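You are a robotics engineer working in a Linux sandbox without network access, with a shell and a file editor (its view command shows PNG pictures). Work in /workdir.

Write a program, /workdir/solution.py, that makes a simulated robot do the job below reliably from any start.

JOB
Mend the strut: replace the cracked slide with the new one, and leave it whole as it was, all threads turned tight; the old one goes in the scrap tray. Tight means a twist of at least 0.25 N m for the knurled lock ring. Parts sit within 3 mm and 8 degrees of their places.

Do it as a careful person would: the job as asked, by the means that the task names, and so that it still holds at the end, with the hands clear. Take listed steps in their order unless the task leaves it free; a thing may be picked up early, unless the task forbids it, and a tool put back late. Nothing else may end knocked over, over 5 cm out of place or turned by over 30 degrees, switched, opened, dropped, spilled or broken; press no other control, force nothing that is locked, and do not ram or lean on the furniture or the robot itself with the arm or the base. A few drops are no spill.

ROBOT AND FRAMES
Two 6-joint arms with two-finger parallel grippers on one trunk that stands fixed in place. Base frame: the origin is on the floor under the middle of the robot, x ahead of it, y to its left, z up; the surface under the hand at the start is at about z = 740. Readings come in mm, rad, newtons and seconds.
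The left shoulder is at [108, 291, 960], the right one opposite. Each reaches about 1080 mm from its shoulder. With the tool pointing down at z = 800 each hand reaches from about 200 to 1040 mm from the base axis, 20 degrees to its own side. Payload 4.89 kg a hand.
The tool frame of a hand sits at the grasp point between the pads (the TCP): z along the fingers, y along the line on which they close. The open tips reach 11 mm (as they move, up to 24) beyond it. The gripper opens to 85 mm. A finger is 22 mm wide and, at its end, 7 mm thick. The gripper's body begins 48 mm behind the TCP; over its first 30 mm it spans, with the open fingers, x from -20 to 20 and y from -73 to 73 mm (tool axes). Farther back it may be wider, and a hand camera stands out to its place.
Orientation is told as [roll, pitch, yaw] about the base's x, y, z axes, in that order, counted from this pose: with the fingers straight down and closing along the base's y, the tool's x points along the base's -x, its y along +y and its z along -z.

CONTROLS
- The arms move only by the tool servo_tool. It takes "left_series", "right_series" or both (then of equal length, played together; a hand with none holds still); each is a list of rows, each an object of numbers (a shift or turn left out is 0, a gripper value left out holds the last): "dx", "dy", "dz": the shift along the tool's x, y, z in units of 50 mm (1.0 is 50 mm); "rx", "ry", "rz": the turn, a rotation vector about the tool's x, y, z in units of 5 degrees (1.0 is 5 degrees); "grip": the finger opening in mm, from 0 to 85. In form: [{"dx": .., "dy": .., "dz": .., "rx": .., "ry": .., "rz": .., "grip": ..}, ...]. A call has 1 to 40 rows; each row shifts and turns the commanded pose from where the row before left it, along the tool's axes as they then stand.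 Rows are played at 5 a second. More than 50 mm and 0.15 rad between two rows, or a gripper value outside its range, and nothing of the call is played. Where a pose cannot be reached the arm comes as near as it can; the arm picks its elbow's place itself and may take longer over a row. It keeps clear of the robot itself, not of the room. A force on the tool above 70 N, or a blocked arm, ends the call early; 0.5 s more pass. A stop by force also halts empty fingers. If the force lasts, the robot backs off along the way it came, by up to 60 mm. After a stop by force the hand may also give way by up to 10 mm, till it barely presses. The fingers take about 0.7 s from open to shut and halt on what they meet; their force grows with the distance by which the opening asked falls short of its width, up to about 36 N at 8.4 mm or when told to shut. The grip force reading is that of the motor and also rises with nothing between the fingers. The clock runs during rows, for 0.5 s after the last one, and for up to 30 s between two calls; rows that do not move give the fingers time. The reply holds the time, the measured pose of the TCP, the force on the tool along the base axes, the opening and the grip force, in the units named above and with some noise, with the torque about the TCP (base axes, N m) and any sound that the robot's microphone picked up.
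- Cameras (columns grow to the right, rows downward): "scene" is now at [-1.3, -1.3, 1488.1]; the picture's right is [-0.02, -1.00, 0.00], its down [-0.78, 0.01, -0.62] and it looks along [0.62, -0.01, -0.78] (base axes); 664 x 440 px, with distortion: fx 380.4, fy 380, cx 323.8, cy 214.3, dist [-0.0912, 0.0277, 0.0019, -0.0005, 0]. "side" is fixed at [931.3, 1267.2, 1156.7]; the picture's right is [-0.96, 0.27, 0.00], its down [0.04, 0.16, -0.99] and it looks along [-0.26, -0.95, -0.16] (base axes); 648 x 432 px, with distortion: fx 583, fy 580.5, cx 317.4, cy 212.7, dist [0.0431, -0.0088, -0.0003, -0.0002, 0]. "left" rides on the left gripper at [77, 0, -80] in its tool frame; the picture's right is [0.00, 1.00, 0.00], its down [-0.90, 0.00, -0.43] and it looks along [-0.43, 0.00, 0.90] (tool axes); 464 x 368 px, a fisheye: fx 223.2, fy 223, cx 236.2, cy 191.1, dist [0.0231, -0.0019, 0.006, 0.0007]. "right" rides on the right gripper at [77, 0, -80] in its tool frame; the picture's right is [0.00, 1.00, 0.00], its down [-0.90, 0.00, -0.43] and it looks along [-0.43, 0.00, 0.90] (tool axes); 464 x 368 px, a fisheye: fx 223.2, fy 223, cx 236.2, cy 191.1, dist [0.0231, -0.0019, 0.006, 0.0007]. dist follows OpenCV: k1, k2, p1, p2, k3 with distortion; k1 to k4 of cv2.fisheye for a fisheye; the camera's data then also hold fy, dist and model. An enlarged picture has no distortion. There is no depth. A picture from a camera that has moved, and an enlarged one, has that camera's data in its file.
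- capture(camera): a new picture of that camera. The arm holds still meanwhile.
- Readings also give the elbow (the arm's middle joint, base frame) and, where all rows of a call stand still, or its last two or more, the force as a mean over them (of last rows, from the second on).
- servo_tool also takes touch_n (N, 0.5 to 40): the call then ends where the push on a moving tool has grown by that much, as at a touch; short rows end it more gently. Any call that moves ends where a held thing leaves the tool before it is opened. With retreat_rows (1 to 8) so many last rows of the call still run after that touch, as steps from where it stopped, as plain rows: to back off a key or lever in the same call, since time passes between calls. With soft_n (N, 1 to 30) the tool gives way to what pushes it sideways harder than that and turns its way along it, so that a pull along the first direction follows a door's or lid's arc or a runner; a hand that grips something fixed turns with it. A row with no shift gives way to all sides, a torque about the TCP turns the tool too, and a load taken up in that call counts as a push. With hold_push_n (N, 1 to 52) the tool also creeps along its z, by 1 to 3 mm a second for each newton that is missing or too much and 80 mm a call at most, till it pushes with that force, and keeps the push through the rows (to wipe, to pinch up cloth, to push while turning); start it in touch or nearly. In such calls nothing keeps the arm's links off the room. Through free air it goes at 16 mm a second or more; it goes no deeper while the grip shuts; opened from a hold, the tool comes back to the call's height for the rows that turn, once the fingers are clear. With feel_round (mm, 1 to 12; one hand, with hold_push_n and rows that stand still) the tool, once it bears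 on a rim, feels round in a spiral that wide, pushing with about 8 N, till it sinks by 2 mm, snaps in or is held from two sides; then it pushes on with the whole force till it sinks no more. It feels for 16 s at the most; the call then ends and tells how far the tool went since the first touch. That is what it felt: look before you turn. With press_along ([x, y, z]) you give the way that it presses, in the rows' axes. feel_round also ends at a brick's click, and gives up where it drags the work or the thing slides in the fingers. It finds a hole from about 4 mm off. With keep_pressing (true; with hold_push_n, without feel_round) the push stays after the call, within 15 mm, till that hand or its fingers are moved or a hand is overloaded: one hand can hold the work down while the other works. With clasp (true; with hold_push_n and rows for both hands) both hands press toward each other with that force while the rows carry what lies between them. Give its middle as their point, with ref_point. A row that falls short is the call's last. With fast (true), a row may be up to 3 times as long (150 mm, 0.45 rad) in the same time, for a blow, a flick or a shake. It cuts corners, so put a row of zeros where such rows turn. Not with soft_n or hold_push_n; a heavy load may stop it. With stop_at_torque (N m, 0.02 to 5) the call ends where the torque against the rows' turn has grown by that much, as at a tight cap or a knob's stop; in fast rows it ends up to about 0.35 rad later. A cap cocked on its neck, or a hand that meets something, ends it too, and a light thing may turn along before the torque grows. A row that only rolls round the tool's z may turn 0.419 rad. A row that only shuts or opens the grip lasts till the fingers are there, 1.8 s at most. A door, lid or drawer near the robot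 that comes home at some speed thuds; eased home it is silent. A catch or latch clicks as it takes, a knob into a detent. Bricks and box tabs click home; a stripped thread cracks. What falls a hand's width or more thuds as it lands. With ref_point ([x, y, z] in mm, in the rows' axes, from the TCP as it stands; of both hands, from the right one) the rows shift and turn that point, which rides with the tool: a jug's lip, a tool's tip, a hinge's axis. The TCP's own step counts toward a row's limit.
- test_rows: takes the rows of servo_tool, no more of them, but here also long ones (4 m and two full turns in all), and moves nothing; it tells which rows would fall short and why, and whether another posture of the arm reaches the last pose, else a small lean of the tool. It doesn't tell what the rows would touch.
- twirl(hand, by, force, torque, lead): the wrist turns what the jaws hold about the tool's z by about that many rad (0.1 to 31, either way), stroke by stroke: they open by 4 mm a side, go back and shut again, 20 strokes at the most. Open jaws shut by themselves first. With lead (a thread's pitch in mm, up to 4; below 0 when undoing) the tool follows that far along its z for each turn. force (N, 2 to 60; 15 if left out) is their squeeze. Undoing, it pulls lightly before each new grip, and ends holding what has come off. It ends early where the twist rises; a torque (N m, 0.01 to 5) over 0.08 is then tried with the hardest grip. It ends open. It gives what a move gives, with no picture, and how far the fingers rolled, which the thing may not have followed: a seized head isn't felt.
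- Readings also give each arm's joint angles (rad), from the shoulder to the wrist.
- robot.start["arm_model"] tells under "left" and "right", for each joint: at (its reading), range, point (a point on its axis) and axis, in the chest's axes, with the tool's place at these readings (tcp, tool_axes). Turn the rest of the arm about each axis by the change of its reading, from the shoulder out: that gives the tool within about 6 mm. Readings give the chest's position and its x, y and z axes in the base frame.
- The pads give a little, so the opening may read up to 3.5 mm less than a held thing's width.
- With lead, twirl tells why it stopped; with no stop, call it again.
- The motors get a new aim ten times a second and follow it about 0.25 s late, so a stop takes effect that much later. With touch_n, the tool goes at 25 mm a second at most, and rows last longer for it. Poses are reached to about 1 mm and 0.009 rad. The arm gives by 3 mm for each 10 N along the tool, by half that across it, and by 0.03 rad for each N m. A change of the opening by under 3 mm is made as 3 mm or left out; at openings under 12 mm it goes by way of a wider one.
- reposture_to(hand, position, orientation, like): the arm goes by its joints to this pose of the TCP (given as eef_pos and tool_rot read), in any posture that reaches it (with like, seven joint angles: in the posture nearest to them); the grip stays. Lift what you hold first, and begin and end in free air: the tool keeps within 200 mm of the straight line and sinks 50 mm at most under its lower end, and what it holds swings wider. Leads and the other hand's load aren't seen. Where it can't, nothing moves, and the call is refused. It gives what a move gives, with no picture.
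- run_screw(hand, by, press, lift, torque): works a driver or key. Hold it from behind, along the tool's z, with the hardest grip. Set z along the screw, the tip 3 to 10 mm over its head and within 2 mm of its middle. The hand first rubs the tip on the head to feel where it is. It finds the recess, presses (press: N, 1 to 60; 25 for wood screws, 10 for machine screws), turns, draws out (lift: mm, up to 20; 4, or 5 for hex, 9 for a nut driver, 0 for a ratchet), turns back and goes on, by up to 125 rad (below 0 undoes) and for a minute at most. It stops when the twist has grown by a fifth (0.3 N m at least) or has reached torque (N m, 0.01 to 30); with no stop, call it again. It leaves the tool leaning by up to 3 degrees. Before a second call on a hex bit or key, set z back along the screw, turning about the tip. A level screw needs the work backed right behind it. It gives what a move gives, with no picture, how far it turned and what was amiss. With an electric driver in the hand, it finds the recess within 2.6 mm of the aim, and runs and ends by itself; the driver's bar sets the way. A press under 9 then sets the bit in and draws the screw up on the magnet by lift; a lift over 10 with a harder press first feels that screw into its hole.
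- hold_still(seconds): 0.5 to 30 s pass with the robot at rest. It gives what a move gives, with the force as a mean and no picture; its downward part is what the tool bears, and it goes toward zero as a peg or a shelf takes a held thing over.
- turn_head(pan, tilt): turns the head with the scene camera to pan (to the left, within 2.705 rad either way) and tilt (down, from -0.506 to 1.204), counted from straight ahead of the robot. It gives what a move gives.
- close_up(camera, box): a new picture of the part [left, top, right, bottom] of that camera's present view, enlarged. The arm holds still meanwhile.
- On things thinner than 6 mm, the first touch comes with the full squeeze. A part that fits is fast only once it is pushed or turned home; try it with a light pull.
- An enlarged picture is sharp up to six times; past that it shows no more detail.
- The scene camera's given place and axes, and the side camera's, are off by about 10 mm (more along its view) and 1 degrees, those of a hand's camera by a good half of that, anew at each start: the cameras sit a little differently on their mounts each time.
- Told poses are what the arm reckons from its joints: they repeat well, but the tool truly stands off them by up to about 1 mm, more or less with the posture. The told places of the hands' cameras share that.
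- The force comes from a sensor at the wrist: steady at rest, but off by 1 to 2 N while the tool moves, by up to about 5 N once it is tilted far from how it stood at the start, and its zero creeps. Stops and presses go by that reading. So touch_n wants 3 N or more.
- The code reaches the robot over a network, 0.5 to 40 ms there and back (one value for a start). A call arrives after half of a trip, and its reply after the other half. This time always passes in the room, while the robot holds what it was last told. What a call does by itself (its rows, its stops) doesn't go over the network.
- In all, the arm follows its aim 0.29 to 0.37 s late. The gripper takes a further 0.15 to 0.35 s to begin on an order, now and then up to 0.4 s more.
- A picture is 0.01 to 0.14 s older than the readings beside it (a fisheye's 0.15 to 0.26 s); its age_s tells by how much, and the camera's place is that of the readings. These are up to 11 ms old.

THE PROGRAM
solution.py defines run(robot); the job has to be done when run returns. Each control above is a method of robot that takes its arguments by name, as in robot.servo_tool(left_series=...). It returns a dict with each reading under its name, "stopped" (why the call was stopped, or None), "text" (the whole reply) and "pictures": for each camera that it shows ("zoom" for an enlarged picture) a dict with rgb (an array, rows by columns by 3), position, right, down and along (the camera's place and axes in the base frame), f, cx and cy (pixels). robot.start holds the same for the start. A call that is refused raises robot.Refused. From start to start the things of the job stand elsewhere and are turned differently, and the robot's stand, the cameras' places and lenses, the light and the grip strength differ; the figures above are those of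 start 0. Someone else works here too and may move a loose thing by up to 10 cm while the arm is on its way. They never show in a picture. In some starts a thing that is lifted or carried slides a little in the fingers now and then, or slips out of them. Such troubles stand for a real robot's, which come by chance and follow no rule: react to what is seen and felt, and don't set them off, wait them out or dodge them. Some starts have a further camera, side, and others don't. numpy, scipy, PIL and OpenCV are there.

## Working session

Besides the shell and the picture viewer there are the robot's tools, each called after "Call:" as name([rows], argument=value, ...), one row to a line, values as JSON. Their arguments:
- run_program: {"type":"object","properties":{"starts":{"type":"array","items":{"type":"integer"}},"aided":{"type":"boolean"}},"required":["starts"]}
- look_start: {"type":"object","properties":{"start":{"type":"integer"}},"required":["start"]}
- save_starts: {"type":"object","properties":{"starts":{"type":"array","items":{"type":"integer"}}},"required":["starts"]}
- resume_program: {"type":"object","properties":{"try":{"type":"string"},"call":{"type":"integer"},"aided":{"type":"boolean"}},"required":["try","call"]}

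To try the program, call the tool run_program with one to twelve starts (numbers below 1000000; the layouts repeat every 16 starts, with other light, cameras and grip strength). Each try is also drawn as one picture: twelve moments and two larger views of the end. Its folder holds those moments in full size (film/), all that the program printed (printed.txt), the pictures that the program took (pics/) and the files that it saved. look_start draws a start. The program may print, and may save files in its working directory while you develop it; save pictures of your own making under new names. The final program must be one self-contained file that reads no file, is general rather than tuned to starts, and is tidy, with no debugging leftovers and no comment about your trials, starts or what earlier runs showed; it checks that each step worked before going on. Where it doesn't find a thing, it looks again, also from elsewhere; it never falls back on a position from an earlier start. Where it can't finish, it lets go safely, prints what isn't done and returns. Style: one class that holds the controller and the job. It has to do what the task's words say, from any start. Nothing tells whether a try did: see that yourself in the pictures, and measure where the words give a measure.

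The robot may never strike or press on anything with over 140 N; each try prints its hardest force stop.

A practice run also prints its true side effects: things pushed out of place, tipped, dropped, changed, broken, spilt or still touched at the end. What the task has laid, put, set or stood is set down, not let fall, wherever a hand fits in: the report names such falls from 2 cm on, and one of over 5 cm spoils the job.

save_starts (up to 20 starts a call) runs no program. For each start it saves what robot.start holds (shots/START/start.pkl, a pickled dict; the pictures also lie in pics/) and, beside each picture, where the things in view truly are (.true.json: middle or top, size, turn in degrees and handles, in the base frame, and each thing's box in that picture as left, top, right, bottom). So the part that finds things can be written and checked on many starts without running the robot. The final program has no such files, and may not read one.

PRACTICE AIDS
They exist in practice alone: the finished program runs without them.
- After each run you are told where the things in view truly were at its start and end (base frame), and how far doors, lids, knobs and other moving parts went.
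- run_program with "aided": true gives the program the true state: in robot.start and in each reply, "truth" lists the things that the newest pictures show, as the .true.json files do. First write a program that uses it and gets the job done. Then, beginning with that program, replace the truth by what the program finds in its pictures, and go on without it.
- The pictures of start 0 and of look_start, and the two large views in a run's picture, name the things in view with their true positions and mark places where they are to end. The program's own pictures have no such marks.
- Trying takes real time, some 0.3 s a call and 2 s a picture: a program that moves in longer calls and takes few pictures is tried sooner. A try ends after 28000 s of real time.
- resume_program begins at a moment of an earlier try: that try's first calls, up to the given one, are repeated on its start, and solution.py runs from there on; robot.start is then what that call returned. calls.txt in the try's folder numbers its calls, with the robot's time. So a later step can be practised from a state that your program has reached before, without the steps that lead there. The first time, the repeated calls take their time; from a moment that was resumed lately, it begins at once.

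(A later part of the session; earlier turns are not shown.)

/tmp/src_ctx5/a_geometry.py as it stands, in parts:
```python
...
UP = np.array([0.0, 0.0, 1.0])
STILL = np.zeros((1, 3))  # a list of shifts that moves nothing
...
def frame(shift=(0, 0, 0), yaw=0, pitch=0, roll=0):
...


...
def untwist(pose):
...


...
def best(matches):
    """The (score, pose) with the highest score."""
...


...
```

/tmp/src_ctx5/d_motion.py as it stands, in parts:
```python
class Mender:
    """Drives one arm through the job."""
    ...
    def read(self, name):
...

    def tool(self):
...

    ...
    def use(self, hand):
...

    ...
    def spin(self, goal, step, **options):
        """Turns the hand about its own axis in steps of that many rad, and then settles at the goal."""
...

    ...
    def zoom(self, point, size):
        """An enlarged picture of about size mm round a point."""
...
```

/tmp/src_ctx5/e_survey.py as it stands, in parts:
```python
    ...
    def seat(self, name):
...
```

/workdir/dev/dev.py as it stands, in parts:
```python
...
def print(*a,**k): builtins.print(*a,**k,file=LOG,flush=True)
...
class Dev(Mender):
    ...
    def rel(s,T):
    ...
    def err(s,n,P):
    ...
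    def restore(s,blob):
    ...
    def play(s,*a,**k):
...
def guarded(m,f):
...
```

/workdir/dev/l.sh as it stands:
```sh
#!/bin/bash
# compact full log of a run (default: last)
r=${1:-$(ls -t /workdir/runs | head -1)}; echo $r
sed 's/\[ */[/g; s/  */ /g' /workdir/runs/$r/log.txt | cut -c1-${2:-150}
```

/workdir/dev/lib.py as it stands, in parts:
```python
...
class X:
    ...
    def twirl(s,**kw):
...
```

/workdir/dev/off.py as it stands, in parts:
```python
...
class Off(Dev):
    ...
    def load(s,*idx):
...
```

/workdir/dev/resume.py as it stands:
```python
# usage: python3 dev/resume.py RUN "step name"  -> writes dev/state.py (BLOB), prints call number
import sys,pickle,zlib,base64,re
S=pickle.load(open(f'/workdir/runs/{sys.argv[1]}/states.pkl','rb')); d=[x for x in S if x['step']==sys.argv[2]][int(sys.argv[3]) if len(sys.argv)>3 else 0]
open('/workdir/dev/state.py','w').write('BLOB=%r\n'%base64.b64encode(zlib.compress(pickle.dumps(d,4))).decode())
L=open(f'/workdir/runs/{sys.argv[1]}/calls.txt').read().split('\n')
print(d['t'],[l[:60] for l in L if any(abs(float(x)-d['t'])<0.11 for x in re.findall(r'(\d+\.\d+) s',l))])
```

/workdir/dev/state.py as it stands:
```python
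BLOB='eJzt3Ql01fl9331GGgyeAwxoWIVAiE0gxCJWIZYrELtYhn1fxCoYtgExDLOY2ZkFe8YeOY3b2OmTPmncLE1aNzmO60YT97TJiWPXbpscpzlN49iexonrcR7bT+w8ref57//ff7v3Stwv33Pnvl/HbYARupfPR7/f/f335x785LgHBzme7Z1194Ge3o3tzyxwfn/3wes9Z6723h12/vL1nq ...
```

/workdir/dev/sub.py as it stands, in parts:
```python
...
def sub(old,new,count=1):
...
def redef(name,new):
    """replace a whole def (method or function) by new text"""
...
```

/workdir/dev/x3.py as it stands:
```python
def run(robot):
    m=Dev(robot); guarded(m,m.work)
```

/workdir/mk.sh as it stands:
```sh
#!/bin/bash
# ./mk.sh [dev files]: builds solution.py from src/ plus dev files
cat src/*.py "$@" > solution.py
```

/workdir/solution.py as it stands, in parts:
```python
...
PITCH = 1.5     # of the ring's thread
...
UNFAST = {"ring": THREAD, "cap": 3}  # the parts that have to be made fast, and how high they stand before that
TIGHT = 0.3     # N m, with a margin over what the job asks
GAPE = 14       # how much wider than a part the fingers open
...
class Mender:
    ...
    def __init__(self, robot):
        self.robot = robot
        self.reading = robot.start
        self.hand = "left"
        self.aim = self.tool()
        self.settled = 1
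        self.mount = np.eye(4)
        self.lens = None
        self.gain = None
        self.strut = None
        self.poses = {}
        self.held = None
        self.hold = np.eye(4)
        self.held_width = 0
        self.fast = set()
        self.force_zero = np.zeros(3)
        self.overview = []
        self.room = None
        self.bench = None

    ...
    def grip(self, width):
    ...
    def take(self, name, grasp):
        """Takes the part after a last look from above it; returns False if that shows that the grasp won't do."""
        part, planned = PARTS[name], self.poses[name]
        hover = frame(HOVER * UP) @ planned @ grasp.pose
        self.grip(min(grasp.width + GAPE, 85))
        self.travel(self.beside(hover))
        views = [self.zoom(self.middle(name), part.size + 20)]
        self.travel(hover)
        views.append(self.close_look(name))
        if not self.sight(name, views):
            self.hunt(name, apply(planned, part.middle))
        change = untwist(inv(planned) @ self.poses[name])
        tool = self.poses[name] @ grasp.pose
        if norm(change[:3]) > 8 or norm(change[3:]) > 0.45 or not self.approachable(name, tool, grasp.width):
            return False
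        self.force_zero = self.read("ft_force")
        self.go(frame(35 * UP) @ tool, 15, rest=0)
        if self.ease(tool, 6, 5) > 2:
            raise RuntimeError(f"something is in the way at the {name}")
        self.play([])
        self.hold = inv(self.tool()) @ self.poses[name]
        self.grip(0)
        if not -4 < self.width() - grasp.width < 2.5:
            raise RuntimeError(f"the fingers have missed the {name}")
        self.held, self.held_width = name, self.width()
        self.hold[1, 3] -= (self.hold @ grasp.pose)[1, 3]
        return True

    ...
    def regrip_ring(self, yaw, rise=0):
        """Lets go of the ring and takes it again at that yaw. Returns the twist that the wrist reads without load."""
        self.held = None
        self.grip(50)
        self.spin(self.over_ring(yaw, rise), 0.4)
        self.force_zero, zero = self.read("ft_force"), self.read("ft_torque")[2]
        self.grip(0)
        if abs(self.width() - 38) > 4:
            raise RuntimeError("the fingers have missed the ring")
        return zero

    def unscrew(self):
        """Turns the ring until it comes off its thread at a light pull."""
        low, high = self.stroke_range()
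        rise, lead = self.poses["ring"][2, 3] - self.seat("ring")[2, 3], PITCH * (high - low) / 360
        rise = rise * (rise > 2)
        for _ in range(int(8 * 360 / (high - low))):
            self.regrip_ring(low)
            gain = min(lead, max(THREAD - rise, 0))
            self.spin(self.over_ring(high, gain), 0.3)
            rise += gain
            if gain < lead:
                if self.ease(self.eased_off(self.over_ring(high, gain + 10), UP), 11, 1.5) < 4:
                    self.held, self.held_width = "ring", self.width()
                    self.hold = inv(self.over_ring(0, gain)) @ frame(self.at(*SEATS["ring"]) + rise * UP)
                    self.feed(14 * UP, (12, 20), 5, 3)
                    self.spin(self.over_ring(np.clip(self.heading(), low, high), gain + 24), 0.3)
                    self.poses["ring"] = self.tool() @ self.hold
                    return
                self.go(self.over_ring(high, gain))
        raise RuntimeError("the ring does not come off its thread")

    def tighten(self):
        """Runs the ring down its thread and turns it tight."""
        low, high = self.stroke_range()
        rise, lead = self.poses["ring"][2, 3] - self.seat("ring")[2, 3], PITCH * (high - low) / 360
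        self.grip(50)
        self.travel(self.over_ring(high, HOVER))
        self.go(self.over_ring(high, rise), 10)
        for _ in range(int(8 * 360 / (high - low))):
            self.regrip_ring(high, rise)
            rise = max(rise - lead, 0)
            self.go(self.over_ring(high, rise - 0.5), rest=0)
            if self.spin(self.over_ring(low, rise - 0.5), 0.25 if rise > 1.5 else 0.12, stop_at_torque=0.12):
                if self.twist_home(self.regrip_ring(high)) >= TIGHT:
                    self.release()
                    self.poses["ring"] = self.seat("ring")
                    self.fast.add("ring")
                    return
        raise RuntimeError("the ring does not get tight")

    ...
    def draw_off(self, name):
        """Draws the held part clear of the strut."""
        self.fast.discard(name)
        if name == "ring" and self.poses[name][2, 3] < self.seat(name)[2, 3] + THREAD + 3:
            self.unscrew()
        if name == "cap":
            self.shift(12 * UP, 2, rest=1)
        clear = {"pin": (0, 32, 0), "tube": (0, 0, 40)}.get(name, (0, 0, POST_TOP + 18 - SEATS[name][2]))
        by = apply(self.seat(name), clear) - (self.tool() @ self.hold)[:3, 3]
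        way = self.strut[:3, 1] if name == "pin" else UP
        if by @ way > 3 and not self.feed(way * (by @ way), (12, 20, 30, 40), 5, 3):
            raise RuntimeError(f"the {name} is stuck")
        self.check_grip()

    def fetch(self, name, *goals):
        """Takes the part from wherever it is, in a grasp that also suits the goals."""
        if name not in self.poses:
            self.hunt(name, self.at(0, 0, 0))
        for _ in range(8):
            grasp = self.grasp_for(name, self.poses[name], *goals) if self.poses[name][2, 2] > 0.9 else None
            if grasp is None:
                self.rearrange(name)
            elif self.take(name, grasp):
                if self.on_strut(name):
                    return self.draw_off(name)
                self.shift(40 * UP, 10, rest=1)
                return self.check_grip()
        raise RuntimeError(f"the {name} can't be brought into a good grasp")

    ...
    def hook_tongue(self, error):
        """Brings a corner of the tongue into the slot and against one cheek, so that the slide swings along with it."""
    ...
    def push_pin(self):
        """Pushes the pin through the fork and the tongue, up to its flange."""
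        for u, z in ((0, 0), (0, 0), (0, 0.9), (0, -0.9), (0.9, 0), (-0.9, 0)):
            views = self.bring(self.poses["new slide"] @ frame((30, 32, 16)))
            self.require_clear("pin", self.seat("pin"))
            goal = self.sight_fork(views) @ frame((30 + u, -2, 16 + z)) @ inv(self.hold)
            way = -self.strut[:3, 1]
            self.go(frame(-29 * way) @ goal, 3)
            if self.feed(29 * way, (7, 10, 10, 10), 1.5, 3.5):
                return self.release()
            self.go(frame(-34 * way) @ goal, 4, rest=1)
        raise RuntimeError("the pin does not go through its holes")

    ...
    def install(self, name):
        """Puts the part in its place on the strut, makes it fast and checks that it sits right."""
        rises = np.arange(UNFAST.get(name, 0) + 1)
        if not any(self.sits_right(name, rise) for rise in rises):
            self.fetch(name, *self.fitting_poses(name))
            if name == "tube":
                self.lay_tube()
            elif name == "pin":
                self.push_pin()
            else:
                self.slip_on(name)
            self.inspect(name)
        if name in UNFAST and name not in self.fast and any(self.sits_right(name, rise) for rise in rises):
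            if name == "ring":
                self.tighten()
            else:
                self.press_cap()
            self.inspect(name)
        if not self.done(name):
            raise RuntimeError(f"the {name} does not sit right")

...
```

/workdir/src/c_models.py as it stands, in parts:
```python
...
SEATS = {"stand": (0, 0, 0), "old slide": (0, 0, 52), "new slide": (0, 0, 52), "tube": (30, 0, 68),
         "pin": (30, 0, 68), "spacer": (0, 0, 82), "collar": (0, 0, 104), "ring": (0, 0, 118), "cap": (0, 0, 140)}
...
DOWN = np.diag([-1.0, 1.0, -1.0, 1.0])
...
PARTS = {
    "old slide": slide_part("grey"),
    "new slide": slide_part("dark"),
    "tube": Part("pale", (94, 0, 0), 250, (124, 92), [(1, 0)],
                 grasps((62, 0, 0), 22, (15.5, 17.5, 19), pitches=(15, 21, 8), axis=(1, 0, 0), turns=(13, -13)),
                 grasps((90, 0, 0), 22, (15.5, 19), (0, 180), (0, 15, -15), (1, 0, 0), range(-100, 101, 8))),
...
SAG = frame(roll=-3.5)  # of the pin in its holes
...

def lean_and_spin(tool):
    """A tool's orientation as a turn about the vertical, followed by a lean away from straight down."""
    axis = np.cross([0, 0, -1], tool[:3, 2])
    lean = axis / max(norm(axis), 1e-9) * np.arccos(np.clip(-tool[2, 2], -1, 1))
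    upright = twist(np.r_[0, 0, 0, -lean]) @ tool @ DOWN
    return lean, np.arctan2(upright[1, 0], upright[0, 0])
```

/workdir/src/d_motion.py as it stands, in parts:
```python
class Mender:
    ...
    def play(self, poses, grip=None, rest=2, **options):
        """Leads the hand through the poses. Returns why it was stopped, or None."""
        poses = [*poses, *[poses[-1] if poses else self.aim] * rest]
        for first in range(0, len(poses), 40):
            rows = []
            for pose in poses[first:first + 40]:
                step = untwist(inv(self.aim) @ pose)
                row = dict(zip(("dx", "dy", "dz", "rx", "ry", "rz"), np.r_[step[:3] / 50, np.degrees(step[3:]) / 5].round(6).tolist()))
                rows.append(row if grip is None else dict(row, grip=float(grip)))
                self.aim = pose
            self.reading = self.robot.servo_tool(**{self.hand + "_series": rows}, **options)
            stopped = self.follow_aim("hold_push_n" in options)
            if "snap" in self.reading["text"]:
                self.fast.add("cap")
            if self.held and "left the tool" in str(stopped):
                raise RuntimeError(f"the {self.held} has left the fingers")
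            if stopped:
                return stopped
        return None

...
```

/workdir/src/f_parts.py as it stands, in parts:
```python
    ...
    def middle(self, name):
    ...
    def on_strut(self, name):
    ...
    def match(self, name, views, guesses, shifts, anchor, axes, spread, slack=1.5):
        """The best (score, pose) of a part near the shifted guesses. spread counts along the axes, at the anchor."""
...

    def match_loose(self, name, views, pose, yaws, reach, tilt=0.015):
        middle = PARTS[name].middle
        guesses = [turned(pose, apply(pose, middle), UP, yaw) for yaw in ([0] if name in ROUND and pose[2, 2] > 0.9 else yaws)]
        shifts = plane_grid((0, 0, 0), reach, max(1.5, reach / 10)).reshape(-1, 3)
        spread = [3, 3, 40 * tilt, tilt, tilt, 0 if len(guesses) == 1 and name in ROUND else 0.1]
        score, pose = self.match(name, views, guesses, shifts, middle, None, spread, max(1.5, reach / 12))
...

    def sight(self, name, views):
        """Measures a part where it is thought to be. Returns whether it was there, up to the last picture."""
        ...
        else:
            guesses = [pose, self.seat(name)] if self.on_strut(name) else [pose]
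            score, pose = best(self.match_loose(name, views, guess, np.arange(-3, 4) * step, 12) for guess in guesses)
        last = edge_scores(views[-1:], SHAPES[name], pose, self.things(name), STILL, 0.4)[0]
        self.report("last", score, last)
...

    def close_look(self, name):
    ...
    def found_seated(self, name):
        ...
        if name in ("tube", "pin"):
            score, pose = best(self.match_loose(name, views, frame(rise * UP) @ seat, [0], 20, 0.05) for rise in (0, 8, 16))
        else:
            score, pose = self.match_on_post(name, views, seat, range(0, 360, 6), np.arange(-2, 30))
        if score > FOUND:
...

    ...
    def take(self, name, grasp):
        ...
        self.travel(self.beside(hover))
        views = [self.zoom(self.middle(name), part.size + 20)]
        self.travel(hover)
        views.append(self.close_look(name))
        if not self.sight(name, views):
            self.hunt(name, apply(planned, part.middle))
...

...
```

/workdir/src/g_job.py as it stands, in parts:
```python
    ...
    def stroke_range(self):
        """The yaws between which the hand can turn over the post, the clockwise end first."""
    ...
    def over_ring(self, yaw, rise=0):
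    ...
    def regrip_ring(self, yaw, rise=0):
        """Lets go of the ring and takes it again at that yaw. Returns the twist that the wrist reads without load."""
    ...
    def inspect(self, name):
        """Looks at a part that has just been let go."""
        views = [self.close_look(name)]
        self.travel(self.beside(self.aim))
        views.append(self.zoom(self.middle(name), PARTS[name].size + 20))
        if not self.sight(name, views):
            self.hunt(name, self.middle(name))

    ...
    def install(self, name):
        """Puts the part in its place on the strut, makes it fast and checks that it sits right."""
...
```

View /workdir/view/a.png

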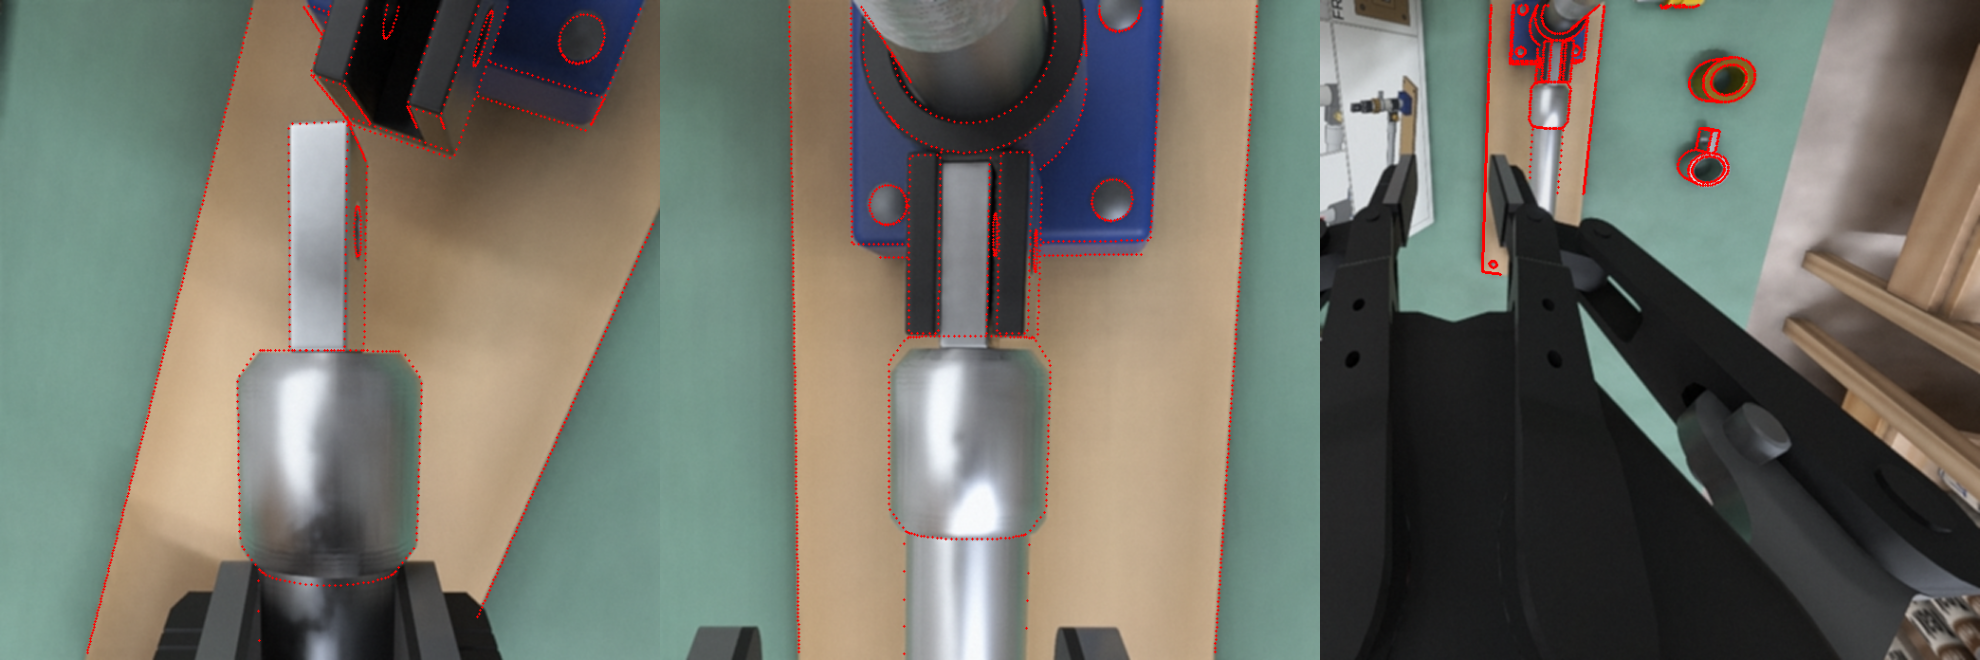

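```bash
cd /workdir; cat > /tmp/e.py <<'E'
exec(open('/workdir/dev/sub.py').read())
sub('''            guesses = [pose, self.seat(name)] if self.on_strut(name) else [pose]
            score, pose = best(self.match_loose(name, views, guess, np.arange(-3, 4) * step, 12) for guess in guesses)
''','''            score, pose = self.match_loose(name, views, pose, np.arange(-3, 4) * step, 12)
            if self.on_strut(name):
                score, pose = best([self.match_seated(name, views), (score - 0.06, pose)])
''')
sub('''    def match_loose(self,''','''    def match_seated(self, name, views):
        """The (score, pose) of the tube or the pin within the play that it has in its place."""
        guesses = [self.seat(name), self.seat(name) @ SAG][:1 + (name == "pin")]
        return self.match(name, views, guesses, STILL, (0, 0, 0), None, [0.6, 0.6, 0.4, 0.02, 0.005, 0.01], 1)

    def match_loose(self,''')
sub('''            score, pose = best(self.match_loose(name, views, frame(rise * UP) @ seat, [0], 20, 0.05) for rise in (0, 8, 16))
''','''            score, pose = best(self.match_loose(name, views, frame(rise * UP) @ seat, [0], 20, 0.05) for rise in (0, 8, 16))
            score, pose = best([self.match_seated(name, views), (score - 0.06, pose)])
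''')
sub('''        views = [self.zoom(self.middle(name), part.size + 20)]
''','''        views = [self.close_look(name)]
''')
sub('''        views.append(self.zoom(self.middle(name), PARTS[name].size + 20))
''','''        views.append(self.close_look(name))
''')
E
python3 /tmp/e.py
cat >> dev/dev.py <<'E'
def _ms(s,n,*a):
    r=Mender.match_seated(s,n,*a); print(f'    seated {n} {r[0]:.2f} {s.rel(r[1])}',s.err(n,r[1])); return r
Dev.match_seated=_ms
E
cat > /tmp/a.py <<'E'
exec(open('/workdir/dev/off.py').read())
for run in ['034_start4','029_start1','029_start4','029_start7','029_start8','030_start10']:
    o=Off(run)
    for n in ('tube','pin'):
        idx=[i for i,v in enumerate(o.V) if v['tag'].endswith(n) and not v['held'] and n in v['poses'] and norm((inv(v['strut'])@v['poses'][n])[:3,3]-SEATS[n])<15]
        for a,b in zip(idx[::2],idx[1::2]):
            if b!=a+1: continue
            vs=o.load(a,b); print(run,o.V[a]['tag'],a); o.sight(n,vs)
E
python3 /tmp/a.py | sed 's/\[ */[/g; s/  */ /g'
```

```text
034_start4 install tube 3
 loose tube 0.57 [26.8 -1.3 69.4] [0.2 -1.2 -0.4] err [-2.5 1. 2.5] 0 tilt 0
 seated tube 0.56 [28.7 -1.3 68.2] [0. -0.1 0.1] err [-0.6 0.7 -0.4] 0 tilt 0
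034_start4 remove tube 5
 loose tube 0.53 [26.5 -1.2 68.2] [-0.2 -1.6 -0. ] err [-2.9 0.3 2. ] -0 tilt 0
 seated tube 0.54 [28.7 -1.2 68.1] [0.1 -0.1 0.5] err [-0.6 0.9 -0.5] 0 tilt 0
034_start4 install tube 13
 loose tube 0.58 [29.8 -0.4 67.6] [0.1 -0.1 -0. ] err [-0.5 0.7 -1. ] 0 tilt 0
 seated tube 0.58 [29.9 -0.3 68. ] [0.1 -0.1 0.1] err [-0.4 0.8 -0.7] 0 tilt 0
029_start1 remove tube 28
 loose tube 0.56 [30.1 2. 67.8] [-0.5 -0.2 0.1] err [-0.3 1.6 0.4] 0 tilt 0
 seated tube 0.54 [30. 1.3 68.1] [0.5 -0.1 0.4] err [-0.4 2.5 0.4] 1 tilt 0
029_start1 install tube 48
 loose tube 0.58 [27.9 0.9 70. ] [-0.2 -1.4 -0.5] err [-1.5 1. 4.6] -0 tilt 0
 seated tube 0.63 [29.8 1. 68.4] [0.1 -0.1 -1. ] err [0.4 1.7 0.8] 0 tilt 0
029_start1 install tube 50
 loose tube 0.57 [28.9 0.7 70.2] [0.6 1.2 -0.6] err [-0.5 2.1 0.5] 1 tilt 0
 seated tube 0.56 [29.6 0.9 68.3] [0.3 -0.1 -0.4] err [0.2 1.8 0.7] 0 tilt 0
029_start1 install tube 55
 loose tube 0.57 [30.4 -0.7 67.9] [-0.1 -1.3 1.2] err [0. 0.7 2.3] -0 tilt 0
 seated tube 0.57 [30.3 -0.7 68.2] [0. -0.1 0.5] err [-0.1 0.7 0.6] -0 tilt 0
029_start1 remove tube 57
 loose tube 0.55 [28.9 -1. 68.5] [0.2 0.3 0.3] err [-1.5 0.8 0.3] 0 tilt 0
 seated tube 0.53 [29.1 -0.8 68. ] [-0. 0.1 0.4] err [-1.3 0.6 0.1] -0 tilt 0
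029_start1 install tube 72
 loose tube 0.58 [29.1 0.4 68.1] [-0.3 -1.1 1.2] err [-0.3 1.2 2.1] -0 tilt 0
 seated tube 0.57 [29.1 0.2 68.3] [0. -0.1 -0. ] err [-0.4 1.6 0.7] -0 tilt 0
029_start1 remove pin 25
 loose pin 0.66 [29.8 0.3 68.5] [-0.5 -0.7 -3.7] err [-0.5 1.4 0.9] -0 tilt 94
 seated pin 0.62 [29.9 0.1 68.3] [-0.2 -0.1 -3.5] err [-0.4 1.3 0.7] -0 tilt 94
029_start1 install pin 77
 loose pin 0.63 [29.9 -1. 67.6] [0.3 -1.1 -1.7] err [-0.6 1.2 0.4] -1 tilt 94
 seated pin 0.65 [29.8 -1.1 68.1] [0.2 -0.1 -3.6] err [-0.7 1. 0.6] -1 tilt 94
029_start4 remove tube 31
 loose tube 0.65 [29.7 0.2 67.7] [-0.1 -0.2 -0.1] err [-0.6 0.9 -0.6] -0 tilt 0
 seated tube 0.64 [29.7 0.2 68. ] [-0.1 -0.1 -0.2] err [-0.6 1. -0.7] -0 tilt 0
029_start4 install tube 69
 loose tube 0.58 [29. -0.7 68. ] [0.2 -0.9 0.2] err [-0.3 0.6 0.7] 0 tilt 0
 seated tube 0.55 [29. -0.7 68.1] [0.1 -0.1 0.3] err [-0.3 0.5 -0.6] 0 tilt 0
029_start4 remove pin 28
 loose pin 0.65 [29.5 0. 68.1] [0. -0.9 -3.7] err [-0.7 0.7 -1.4] 0 tilt 94
 seated pin 0.62 [29.6 -0. 68. ] [0.1 -0.1 -3.8] err [-0.7 0.7 -1.5] 0 tilt 94
029_start4 install pin 76
 loose pin 0.64 [29.1 -0.2 67.8] [-0.7 -0.9 -1.3] err [-1. 1.5 -0.2] 0 tilt 94
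 seated pin 0.63 [29.3 -0.4 68.3] [0. -0.1 -3.2] err [-0.9 1.3 -0.1] 1 tilt 94
029_start7 remove tube 28
 loose tube 0.70 [30.6 0.4 68.3] [-0.2 0. -0.2] err [0.7 0.9 1. ] -0 tilt 0
 seated tube 0.71 [30.5 0.3 68.2] [-0.2 -0.1 -0.4] err [0.7 1. 1.1] -0 tilt 0
029_start7 install tube 53
 loose tube 0.66 [30.5 -0.9 68. ] [0.2 -0.2 -0.4] err [1.4 1. 1.1] 0 tilt 0
 seated tube 0.66 [30.5 -0.9 68. ] [0.1 -0.1 -0.5] err [1.4 1. 0.9] 0 tilt 0
029_start7 remove pin 25
 loose pin 0.68 [29.9 0.7 68.3] [-0.6 -0.7 -3.6] err [0.3 1.8 1.3] -1 tilt 94
 seated pin 0.64 [30. 0.5 68.1] [-0.3 -0.1 -3.7] err [0.3 1.6 1.1] -0 tilt 94
029_start7 install pin 60
 loose pin 0.60 [30.1 -0.9 67.7] [-1. -0.7 -1.3] err [0.5 1.6 1.2] -0 tilt 94
 seated pin 0.64 [30.2 -1.2 68.1] [-0.4 -0.1 -3.5] err [0.5 1.3 1.2] 1 tilt 94
029_start8 remove tube 28
 loose tube 0.60 [27.3 1.5 68.9] [-0.3 0.4 -0.1] err [-2.3 1.6 -0.3] -0 tilt 0
 seated tube 0.59 [28.8 1.4 68.2] [-0.1 -0.2 -0.6] err [-0.8 1.9 -0.1] -0 tilt 0
029_start8 install tube 51
 loose tube 0.55 [27.6 -2. 69.2] [-0.1 -2. 0.1] err [-3.1 0.5 4. ] -0 tilt 0
 seated tube 0.64 [29.8 -1.4 67.8] [-0.2 -0.1 0.1] err [-0.8 1. -0.7] -0 tilt 0
029_start8 remove pin 25
 loose pin 0.66 [29.5 0.9 68.3] [-0.2 -0.7 -3.5] err [-1. 2.2 0.1] -1 tilt 94
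 seated pin 0.64 [29.6 0.7 68.1] [0. -0. -3.6] err [-1. 1.9 -0.2] -1 tilt 94
029_start8 install pin 56
 loose pin 0.71 [30. -1.4 67.4] [0.6 -0.4 -1.2] err [-0.7 1.9 -1.4] -0 tilt 93
 seated pin 0.72 [29.9 -1.4 68.1] [0.4 -0. -3. ] err [-0.8 1.8 -1.1] -0 tilt 93
030_start10 install tube 27
 loose tube 0.61 [27.1 -0.8 67.7] [-0.2 -0.4 0.1] err [-1.5 -1.6 0.6] -0 tilt 0
 seated tube 0.64 [29.2 -0.8 67.9] [-0.2 -0. 0.4] err [0.6 -1.6 0.1] -0 tilt 0
030_start10 install pin 32
 loose pin 0.62 [30.3 -0.2 67.4] [1.6 -0.4 -1.6] err [0.4 0.1 0.2] -0 tilt 94
 seated pin 0.63 [29.9 -0.4 68.1] [0.6 -0.1 -3.8] err [0.2 -0.1 0.4] -1 tilt 94
```

```bash
cd /workdir; grep -h "twists" runs/0{23,26,29,30}_*/log.txt | sed 's/\[ */[/g; s/  */ /g'; grep -B6 twists runs/029_start4/log.txt | sed 's/\[ */[/g; s/  */ /g' | cut -c1-220; grep -n -i "twirl" dev/e*.py | head; python3 dev/resume.py 029_start4 "install ring"; grep -n "^== " runs/029_start4/log.txt | tail -5
```

```text
 twists [0. -0.01 0.16 0.24 0.31 0.41]
 twists [0. 0.32 0.45]
 twists [0. 0.24 0.44]
 twists [0. 0.15 0.27 0.4 ]
 twists [0. 0.35 0.39]
 twists [0. 0.2 0.31 0.27 0.14 0.09 0.07]
 twists [0. 0.27 0.38]
 twists [0. 0.21 0.29 0.48]
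 twists [0. 0.2 0.24 0.3 0.45]
== 708s install ring
 loose ring 0.61 [40.6 152.6 -0.2] [0. -0. 0.] err [-0.6 0.6 -0.9] -43 tilt 0
 inhand ring kept 0.69 [-0. 0.1 -0.1 0. -0. -0. ] slid 0.69 [0.2 0.1 -0.3 0. 0.1 -0. ] d 0.00
738.5 ease f3 short 4.5: p [0.3 -0.6 147.2] [-0.1 0. -0.2] F [-2.3 -0.9 -0.3] Mz 0.0 w 37.2 
 post ring 0.60 [-0.1 -0.2 122.6] [0. 0. -0.] err [-0.4 0.8 -0.2] -42 tilt 0
828.9 play stopped in row 10 (right hand): the torque grew by the amoun: p [0.6 1.8 147.2] [79.4 -0.2 -0.2] F [0.3 -0.1 0.2] Mz -0.2 w 36.0 stopped in row 10 (right hand): the torque grew by the amount asked; t
 twists [0. 0.2 0.31 0.27 0.14 0.09 0.07]
dev/e3.py:13:        x.twirl(by=-6.28,force=30,lead=-2.0); x.cap(); x.truth('ring')
708.1 ['427 708.1 s servo_tool', '428 708.1 s close_up']
97:== 597s install pin
104:== 632s install spacer
109:== 670s install collar
114:== 708s install ring
122:== 848s install cap
```

```bash
cd /workdir; awk '$2>826 && $2<836' runs/029_start4/calls.txt; cat > dev/x9.py <<'E'
def run(robot):
    m=Dev(robot); m.restore(BLOB); m.use(m.hand); m.poses['ring']=m.seat('ring')
    def show(tag):
        print(tag,m.reading['stopped'],[l for l in m.reading['text'].split('\n') if not l.startswith(('t:','left','chest','head','truth','right_j','right_e','right j'))],m.rel(m.tool()@DOWN))
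    def f():
        low,high=m.stroke_range(); print(low,high)
        for k in range(3):
            z=m.regrip_ring(high-10*k); show('grip')
            m.spin(m.over_ring(high-10*k-30),0.05,stop_at_torque=0.33); show('spin')
            m.play([],rest=3); show('rest')
        m.regrip_ring(high-30)
        m.reading=robot.twirl(hand=m.hand,by=0.6,force=60,torque=0.45); show('twirl'); m.use(m.hand)
        m.regrip_ring(high-30)
        m.reading=robot.twirl(hand=m.hand,by=0.6,force=60,torque=0.8,lead=1.5); show('twirl'); m.use(m.hand)
    guarded(m,f)
E
./mk.sh dev/dev.py dev/state.py dev/x9.py
```

```text
479 828.9 s servo_tool
480 830.4 s servo_tool
481 832.0 s servo_tool
482 834.1 s servo_tool
483 835.6 s servo_tool
```

Call:
resume_program(try="029_start4", call=479, aided=true)

```text
start 4: the program ran to its end; ended at 824 s after 2 calls; force stops 0; side effects: none; picture: runs/035_start4/film.png
truly, at the start (base frame, mm): new slide middle [1088.0, -260.0, 755.0], turned 111.0 degrees; brace tube middle [754.0, -345.0, 808.0], turned -180.0 degrees; brace pin middle [660.0, -334.0, 808.0], turned -180.0 degrees; spacer sleeve middle [630.0, -345.0, 833.0], turned -180.0 degrees; strap collar middle [620.0, -345.0, 851.0], turned -180.0 degrees; knurled lock ring middle [630.0, -345.0, 866.0], turned -180.0 degrees; eye cap middle [630.0, -345.0, 907.0], turned -180.0 degrees; cracked slide middle [644.0, -345.0, 807.0], turned -180.0 degrees; scrap tray top [385.0, -308.0, 744.0], turned 150.0 degrees; strut leaflet middle [632.0, -560.0, 873.0], turned -177.0 degrees; scrap tray middle [385.0, -308.0, 755.0], turned 150.0 degrees; set screw box middle [340.0, -620.0, 762.0], turned 177.0 degrees
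truly, at the end (base frame, mm): new slide middle [643.0, -345.0, 807.0], turned 179.0 degrees; brace tube middle [753.0, -345.0, 808.0], turned -180.0 degrees; brace pin middle [659.0, -335.0, 808.0], turned 179.0 degrees; spacer sleeve middle [631.0, -345.0, 833.0], turned -180.0 degrees; strap collar middle [620.0, -344.0, 851.0], turned 180.0 degrees; knurled lock ring middle [604.0, -274.0, 748.0], turned -153.0 degrees; eye cap middle [569.0, -184.0, 767.0], turned 180.0 degrees; cracked slide middle [384.0, -305.0, 759.0], turned 180.0 degrees; scrap tray top [385.0, -308.0, 744.0], turned 150.0 degrees; strut leaflet middle [632.0, -560.0, 873.0], turned -177.0 degrees; scrap tray middle [385.0, -308.0, 755.0], turned 150.0 degrees
FAILED Refused('row 13 steps farther than a row can; nothing moved')
```

```bash
cd /workdir; dev/l.sh "" 900
```

```text
035_start4
-122.40637015106627 137.59362984893372
Traceback (most recent call last):
 File "solution.py", line 1764, in guarded
 try: f()
 ~^^
 File "solution.py", line 1778, in f
 z=m.regrip_ring(high-10*k); show('grip')
 File "solution.py", line 1341, in regrip_ring
 self.spin(self.over_ring(yaw, rise), 0.4)
 ~~~~~~~~~^^^^^^^^^^^^^^^^^^^^^^^^^^^^^^^^
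 File "solution.py", line 750, in spin
 return self.play([*[self.aim @ frame(yaw=np.degrees(angle)) for angle in angles], goal], rest=1, **options)
 ~~~~~~~~~^^^^^^^^^^^^^^^^^^^^^^^^^^^^^^^^^^^^^^^^^^^^^^^^^^^^^^^^^^^^^^^^^^^^^^^^^^^^^^^^^^^^^^^^^^^
 File "solution.py", line 1756, in play
 try: r=super().play(*a,**k)
 ~~~~~~~~~~~~^^^^^^^^
 File "solution.py", line 715, in play
 self.reading = self.robot.servo_tool(**{self.hand + "_series": rows}, **options)
 ~~~~~~~~~~~~~~~~~~~~~^^^^^^^^^^^^^^^^^^^^^^^^^^^^^^^^^^^^^^^^^^^^
Refused: row 13 steps farther than a row can; nothing moved

cpu 0.11032998900000002 t 824.1
```

```bash
cd /workdir
cat > /tmp/e.py <<'E'
exec(open('/workdir/dev/sub.py').read())
sub('''            rows = []
            for pose in poses[first:first + 40]:
                step = untwist(inv(self.aim) @ pose)
                row = dict(zip(("dx", "dy", "dz", "rx", "ry", "rz"), np.r_[step[:3] / 50, np.degrees(step[3:]) / 5].round(6).tolist()))
                rows.append(row if grip is None else dict(row, grip=float(grip)))
                self.aim = pose
            self.reading = self.robot.servo_tool(**{self.hand + "_series": rows}, **options)
''','''            batch = poses[first:first + 40]
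            rows = [servo_row(before, pose, grip) for before, pose in zip([self.aim, *batch], batch)]
            self.reading = self.robot.servo_tool(**{self.hand + "_series": rows}, **options)
            self.aim = batch[-1]
''')
sub('''def lean_and_spin(tool):''','''def servo_row(before, after, grip):
    step = untwist(inv(before) @ after)
    row = dict(zip(("dx", "dy", "dz", "rx", "ry", "rz"), np.r_[step[:3] / 50, np.degrees(step[3:]) / 5].round(6).tolist()))
    return row if grip is None else dict(row, grip=float(grip))


def lean_and_spin(tool):''')
E
python3 /tmp/e.py
cat > dev/x9.py <<'E'
def run(robot):
    m=Dev(robot); m.restore(BLOB); m.use(m.hand)
    def show(tag):
        print(tag,m.reading['stopped'],[l for l in m.reading['text'].split('\n') if not l.startswith(('t:','left','chest','head','truth','right_j','right_e','right j','right_t','stopped'))],m.rel(m.tool()@DOWN))
    def home(zero):
        low,high=m.stroke_range(); print(low,high)
        for k in range(3):
            z=m.regrip_ring(high-10*k); show('grip')
            m.spin(m.over_ring(high-10*k-30),0.05,stop_at_torque=0.33); show('spin')
            m.play([],rest=3); show('rest')
        m.regrip_ring(high-30)
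        m.reading=robot.twirl(hand=m.hand,by=0.6,force=60,torque=0.45); show('twirl'); m.use(m.hand)
        m.regrip_ring(high-30)
        m.reading=robot.twirl(hand=m.hand,by=0.6,force=60,torque=0.8,lead=1.5); show('twirl'); m.use(m.hand)
        return 1
    m.twist_home=home
    guarded(m,lambda:m.install('ring'))
E
./mk.sh dev/dev.py dev/state.py dev/x9.py
```

```text
(no output)
```

Call:
resume_program(try="029_start4", call=428, aided=true)

```text
start 4: the program ran to its end; ended at 902 s after 82 calls; force stops 0; side effects: none; picture: runs/036_start4/film.png
truly, at the start (base frame, mm): new slide middle [1088.0, -260.0, 755.0], turned 111.0 degrees; brace tube middle [754.0, -345.0, 808.0], turned -180.0 degrees; brace pin middle [660.0, -334.0, 808.0], turned -180.0 degrees; spacer sleeve middle [630.0, -345.0, 833.0], turned -180.0 degrees; strap collar middle [620.0, -345.0, 851.0], turned -180.0 degrees; knurled lock ring middle [630.0, -345.0, 866.0], turned -180.0 degrees; eye cap middle [630.0, -345.0, 907.0], turned -180.0 degrees; cracked slide middle [644.0, -345.0, 807.0], turned -180.0 degrees; scrap tray top [385.0, -308.0, 744.0], turned 150.0 degrees; strut leaflet middle [632.0, -560.0, 873.0], turned -177.0 degrees; scrap tray middle [385.0, -308.0, 755.0], turned 150.0 degrees; set screw box middle [340.0, -620.0, 762.0], turned 177.0 degrees
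truly, at the end (base frame, mm): new slide middle [643.0, -345.0, 807.0], turned 179.0 degrees; brace tube middle [753.0, -345.0, 808.0], turned -180.0 degrees; brace pin middle [659.0, -335.0, 808.0], turned 179.0 degrees; spacer sleeve middle [631.0, -345.0, 833.0], turned 180.0 degrees; strap collar middle [620.0, -344.0, 851.0], turned -180.0 degrees; knurled lock ring middle [630.0, -345.0, 866.0], turned -151.0 degrees; eye cap middle [569.0, -184.0, 767.0], turned 180.0 degrees; cracked slide middle [384.0, -305.0, 759.0], turned 180.0 degrees; scrap tray top [385.0, -308.0, 744.0], turned 150.0 degrees; strut leaflet middle [632.0, -560.0, 873.0], turned -177.0 degrees; scrap tray middle [385.0, -308.0, 755.0], turned 150.0 degrees
```

```bash
cd /workdir; dev/l.sh "" 700
```

```text
036_start4
 loose ring 0.59 [40.4 152.5 0.2] [-0. 0.1 0. ] err [-0.8 0.5 -0.5] -43 tilt 0
 inhand ring kept 0.69 [0.1 0.2 -0.1 0. -0.1 0. ] slid 0.69 [0.4 0.3 -0.5 0. -0.2 0. ] d 0.00
738.0 ease f3 short 5.1: p [-0.9 -0.7 147.4] [0.2 0.5 0.1] F [0.3 -3. -4.8] Mz 0.01 w 36.0 
 post ring 0.61 [0. -0.1 122.7] [-0.2 0. -0. ] err [-0.2 0.9 -0.1] -37 tilt 0
828.6 play stopped in row 9 (right hand): the torque grew by the amount asked; the commanded pose is now the measured one: p [0.6 1.3 146.6] [83.4 -0.2 -0.2] F [-1.2 -0.1 2. ] Mz -0.1 w 36.4 stopped in row 9 (right hand): the torque grew by the amount asked; th
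-122.40637015106627 137.59362984893372
grip None ['right_ft_force: [1.1, -0.2, 0.3]', 'right_mean force: [-0.71, -0.17, 0.76]', 'right_ft_torque: [-0.19, 0.08, 0.1]', 'right_gripper_width: 38.0', 'right_grip_force: 38.0'] [-0.1 -0.3 146.8] [137.7 -0.1 0.2]
spin None ['right_ft_force: [-0.6, -0.4, 1.0]', 'right_ft_torque: [0.12, -0.3, 0.34]', 'right_gripper_width: 36.0', 'right_grip_force: 32.4'] [0.1 0. 146.8] [108.4 0. 0. ]
rest None ['right_ft_force: [2.1, -0.2, 0.9]', 'right_mean force: [-0.43, -0.22, 1.59]', 'right_ft_torque: [0.02, 0.02, 0.33]', 'right_gripper_width: 36.0', 'right_grip_force: 32.4'] [0.1 0. 146.8] [108.1 0. 0. ]
grip None ['right_ft_force: [-0.7, -0.8, 1.5]', 'right_mean force: [-0.66, -0.64, 1.05]', 'right_ft_torque: [-0.18, 0.29, 0.0]', 'right_gripper_width: 38.0', 'right_grip_force: 39.1'] [-0.2 0. 147.1] [127.4 0. 0.2]
849.1 play stopped in row 10 (right hand): the torque grew by the amount asked; the commanded pose is now the measured on: p [-0.1 0.2 147.2] [107.1 -0.1 0. ] F [0.6 -0.1 0.1] Mz -0.44 w 36.0 stopped in row 10 (right hand): the torque grew by the amount asked; t
spin stopped in row 10 (right hand): the torque grew by the amount asked; the commanded pose is now the measured one ['right_ft_force: [0.6, -0.1, 0.1]', 'right_ft_torque: [0.03, 0.05, -0.44]', 'right_gripper_width: 36.0', 'right_grip_force: 38.2'] [-0.1 0.2 147.2] [107.1 -0.1 0. ]
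rest None ['right_ft_force: [2.2, -0.2, 0.1]', 'right_mean force: [0.36, -0.31, 0.69]', 'right_ft_torque: [-0.04, -0.05, -0.18]', 'right_gripper_width: 36.0', 'right_grip_force: 39.0'] [-0.1 0.2 147.1] [107.7 0. 0.1]
grip None ['right_ft_force: [-1.2, -0.3, 2.1]', 'right_mean force: [-0.43, -0.72, 0.89]', 'right_ft_torque: [-0.04, 0.23, -0.19]', 'right_gripper_width: 37.6', 'right_grip_force: 38.3'] [-0.2 0.1 147.1] [117.7 -0.1 0.1]
857.0 play stopped in row 6 (right hand): the torque grew by the amount asked; the commanded pose is now the measured one: p [-0.1 0.2 147.2] [106.5 -0.1 0.1] F [-0.7 -0.6 0.6] Mz -0.44 w 36.0 stopped in row 6 (right hand): the torque grew by the amount asked; th
spin stopped in row 6 (right hand): the torque grew by the amount asked; the commanded pose is now the measured one ['right_ft_force: [-0.7, -0.6, 0.6]', 'right_ft_torque: [0.1, -0.14, -0.44]', 'right_gripper_width: 36.0', 'right_grip_force: 33.9'] [-0.1 0.2 147.2] [106.5 -0.1 0.1]
rest None ['right_ft_force: [-1.0, -1.3, 0.9]', 'right_mean force: [-0.59, -1.0, 1.1]', 'right_ft_torque: [0.26, -0.47, -0.22]', 'right_gripper_width: 36.0', 'right_grip_force: 33.2'] [-0.1 0.2 147.2] [106.9 0. 0.1]
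twirl the twist at the wrist rose to the torque asked for ['right_ft_force: [-0.8, -0.9, -0.1]', 'right_mean force: [-0.62, -0.69, 0.12]', 'right_ft_torque: [0.11, -0.12, 0.0]', 'right_gripper_width: 54.8', 'right_grip_force: 0.0', 'fingers rolled: 0.0', 'strokes: 2'] [0. 0. 147.1] [101.9 -0.1 0.1]
twirl None ['right_ft_force: [-0.8, -0.7, 0.6]', 'right_mean force: [-0.69, -0.75, 0.15]', 'right_ft_torque: [0.08, -0.14, 0.01]', 'right_gripper_width: 55.6', 'right_grip_force: 0.0', 'fingers rolled: 0.593', 'strokes: 2'] [0.1 -0.3 146.7] [74.1 0.2 -0.3]
 post ring 0.60 [0.1 -0.2 118.1] [-0. 0.1 -0. ] err [-0.2 0.8 -0.7] -29 tilt 0
cpu 2.8058832470000006 t 901.5
```

```bash
cd /workdir; cat > /tmp/e.py <<'E'
exec(open('/workdir/dev/sub.py').read())
redef('twist_home','''
    def twist_home(self, yaw):
        """Turns the ring on with the hardest grip. Returns whether the twist rose to what makes it tight."""
        self.regrip_ring(yaw)
        self.reading = self.robot.twirl(hand=self.hand, by=0.6, force=60, torque=TIGHT, lead=PITCH)
        self.use(self.hand)
        return "rose to the torque" in str(self.reading["stopped"])
''')
sub('''        for _ in range(int(8 * 360 / (high - low))):
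            self.regrip_ring(high, rise)''','''        for stroke in range(int(8 * 360 / (high - low))):
            self.regrip_ring(high, rise)''')
sub('''                if self.twist_home(self.regrip_ring(high)) >= TIGHT:''','''                if self.twist_home((low + high) / 2 + 7 * (stroke % 4)):''')
sub('''"""Lets go of the ring and takes it again at that yaw. Returns the twist that the wrist reads without load."""''','''"""Lets go of the ring and takes it again at that yaw."""''')
sub('''        self.force_zero, zero = self.read("ft_force"), self.read("ft_torque")[2]
''','''        self.force_zero = self.read("ft_force")
''')
sub('''            raise RuntimeError("the fingers have missed the ring")
        return zero
''','''            raise RuntimeError("the fingers have missed the ring")
''')
sub("TIGHT = 0.3     #","TIGHT = 0.36    #")
sub('''        rises = np.arange(UNFAST.get(name, 0) + 1)
''','''        rises = [0] if name in self.fast else np.arange(UNFAST.get(name, 0) + 1)
''')
sub('''        self.fast = set()
''','''        self.fast = set()
        self.doubted = set()
''')
sub('''        self.fast.discard(name)
''','''        self.fast.discard(name)
        self.doubted.discard(name)
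''')
sub('''        if name not in self.poses:
            return False
        offset''','''        if name not in self.poses or name in self.doubted:
            return False
        offset''')
sub('''        raise RuntimeError("the pin does not go through its holes")''','''        self.doubted.add("tube")
        raise RuntimeError("the pin does not go through its holes")''')
E
python3 /tmp/e.py
cat >> dev/dev.py <<'E'
def _th(s,*a):
    r=Mender.twist_home(s,*a); print('    twirl',r,s.reading['stopped']); return r
Dev.twist_home=_th
def _hk(s,*a):
    r=Mender.hook_tongue(s,*a)
    if not r: print('    HOOK MISS')
    return r
Dev.hook_tongue=_hk
E
./mk.sh dev/dev.py dev/x3.py; python3 -c "import ast;ast.parse(open('solution.py').read())"
```

```text
(no output)
```

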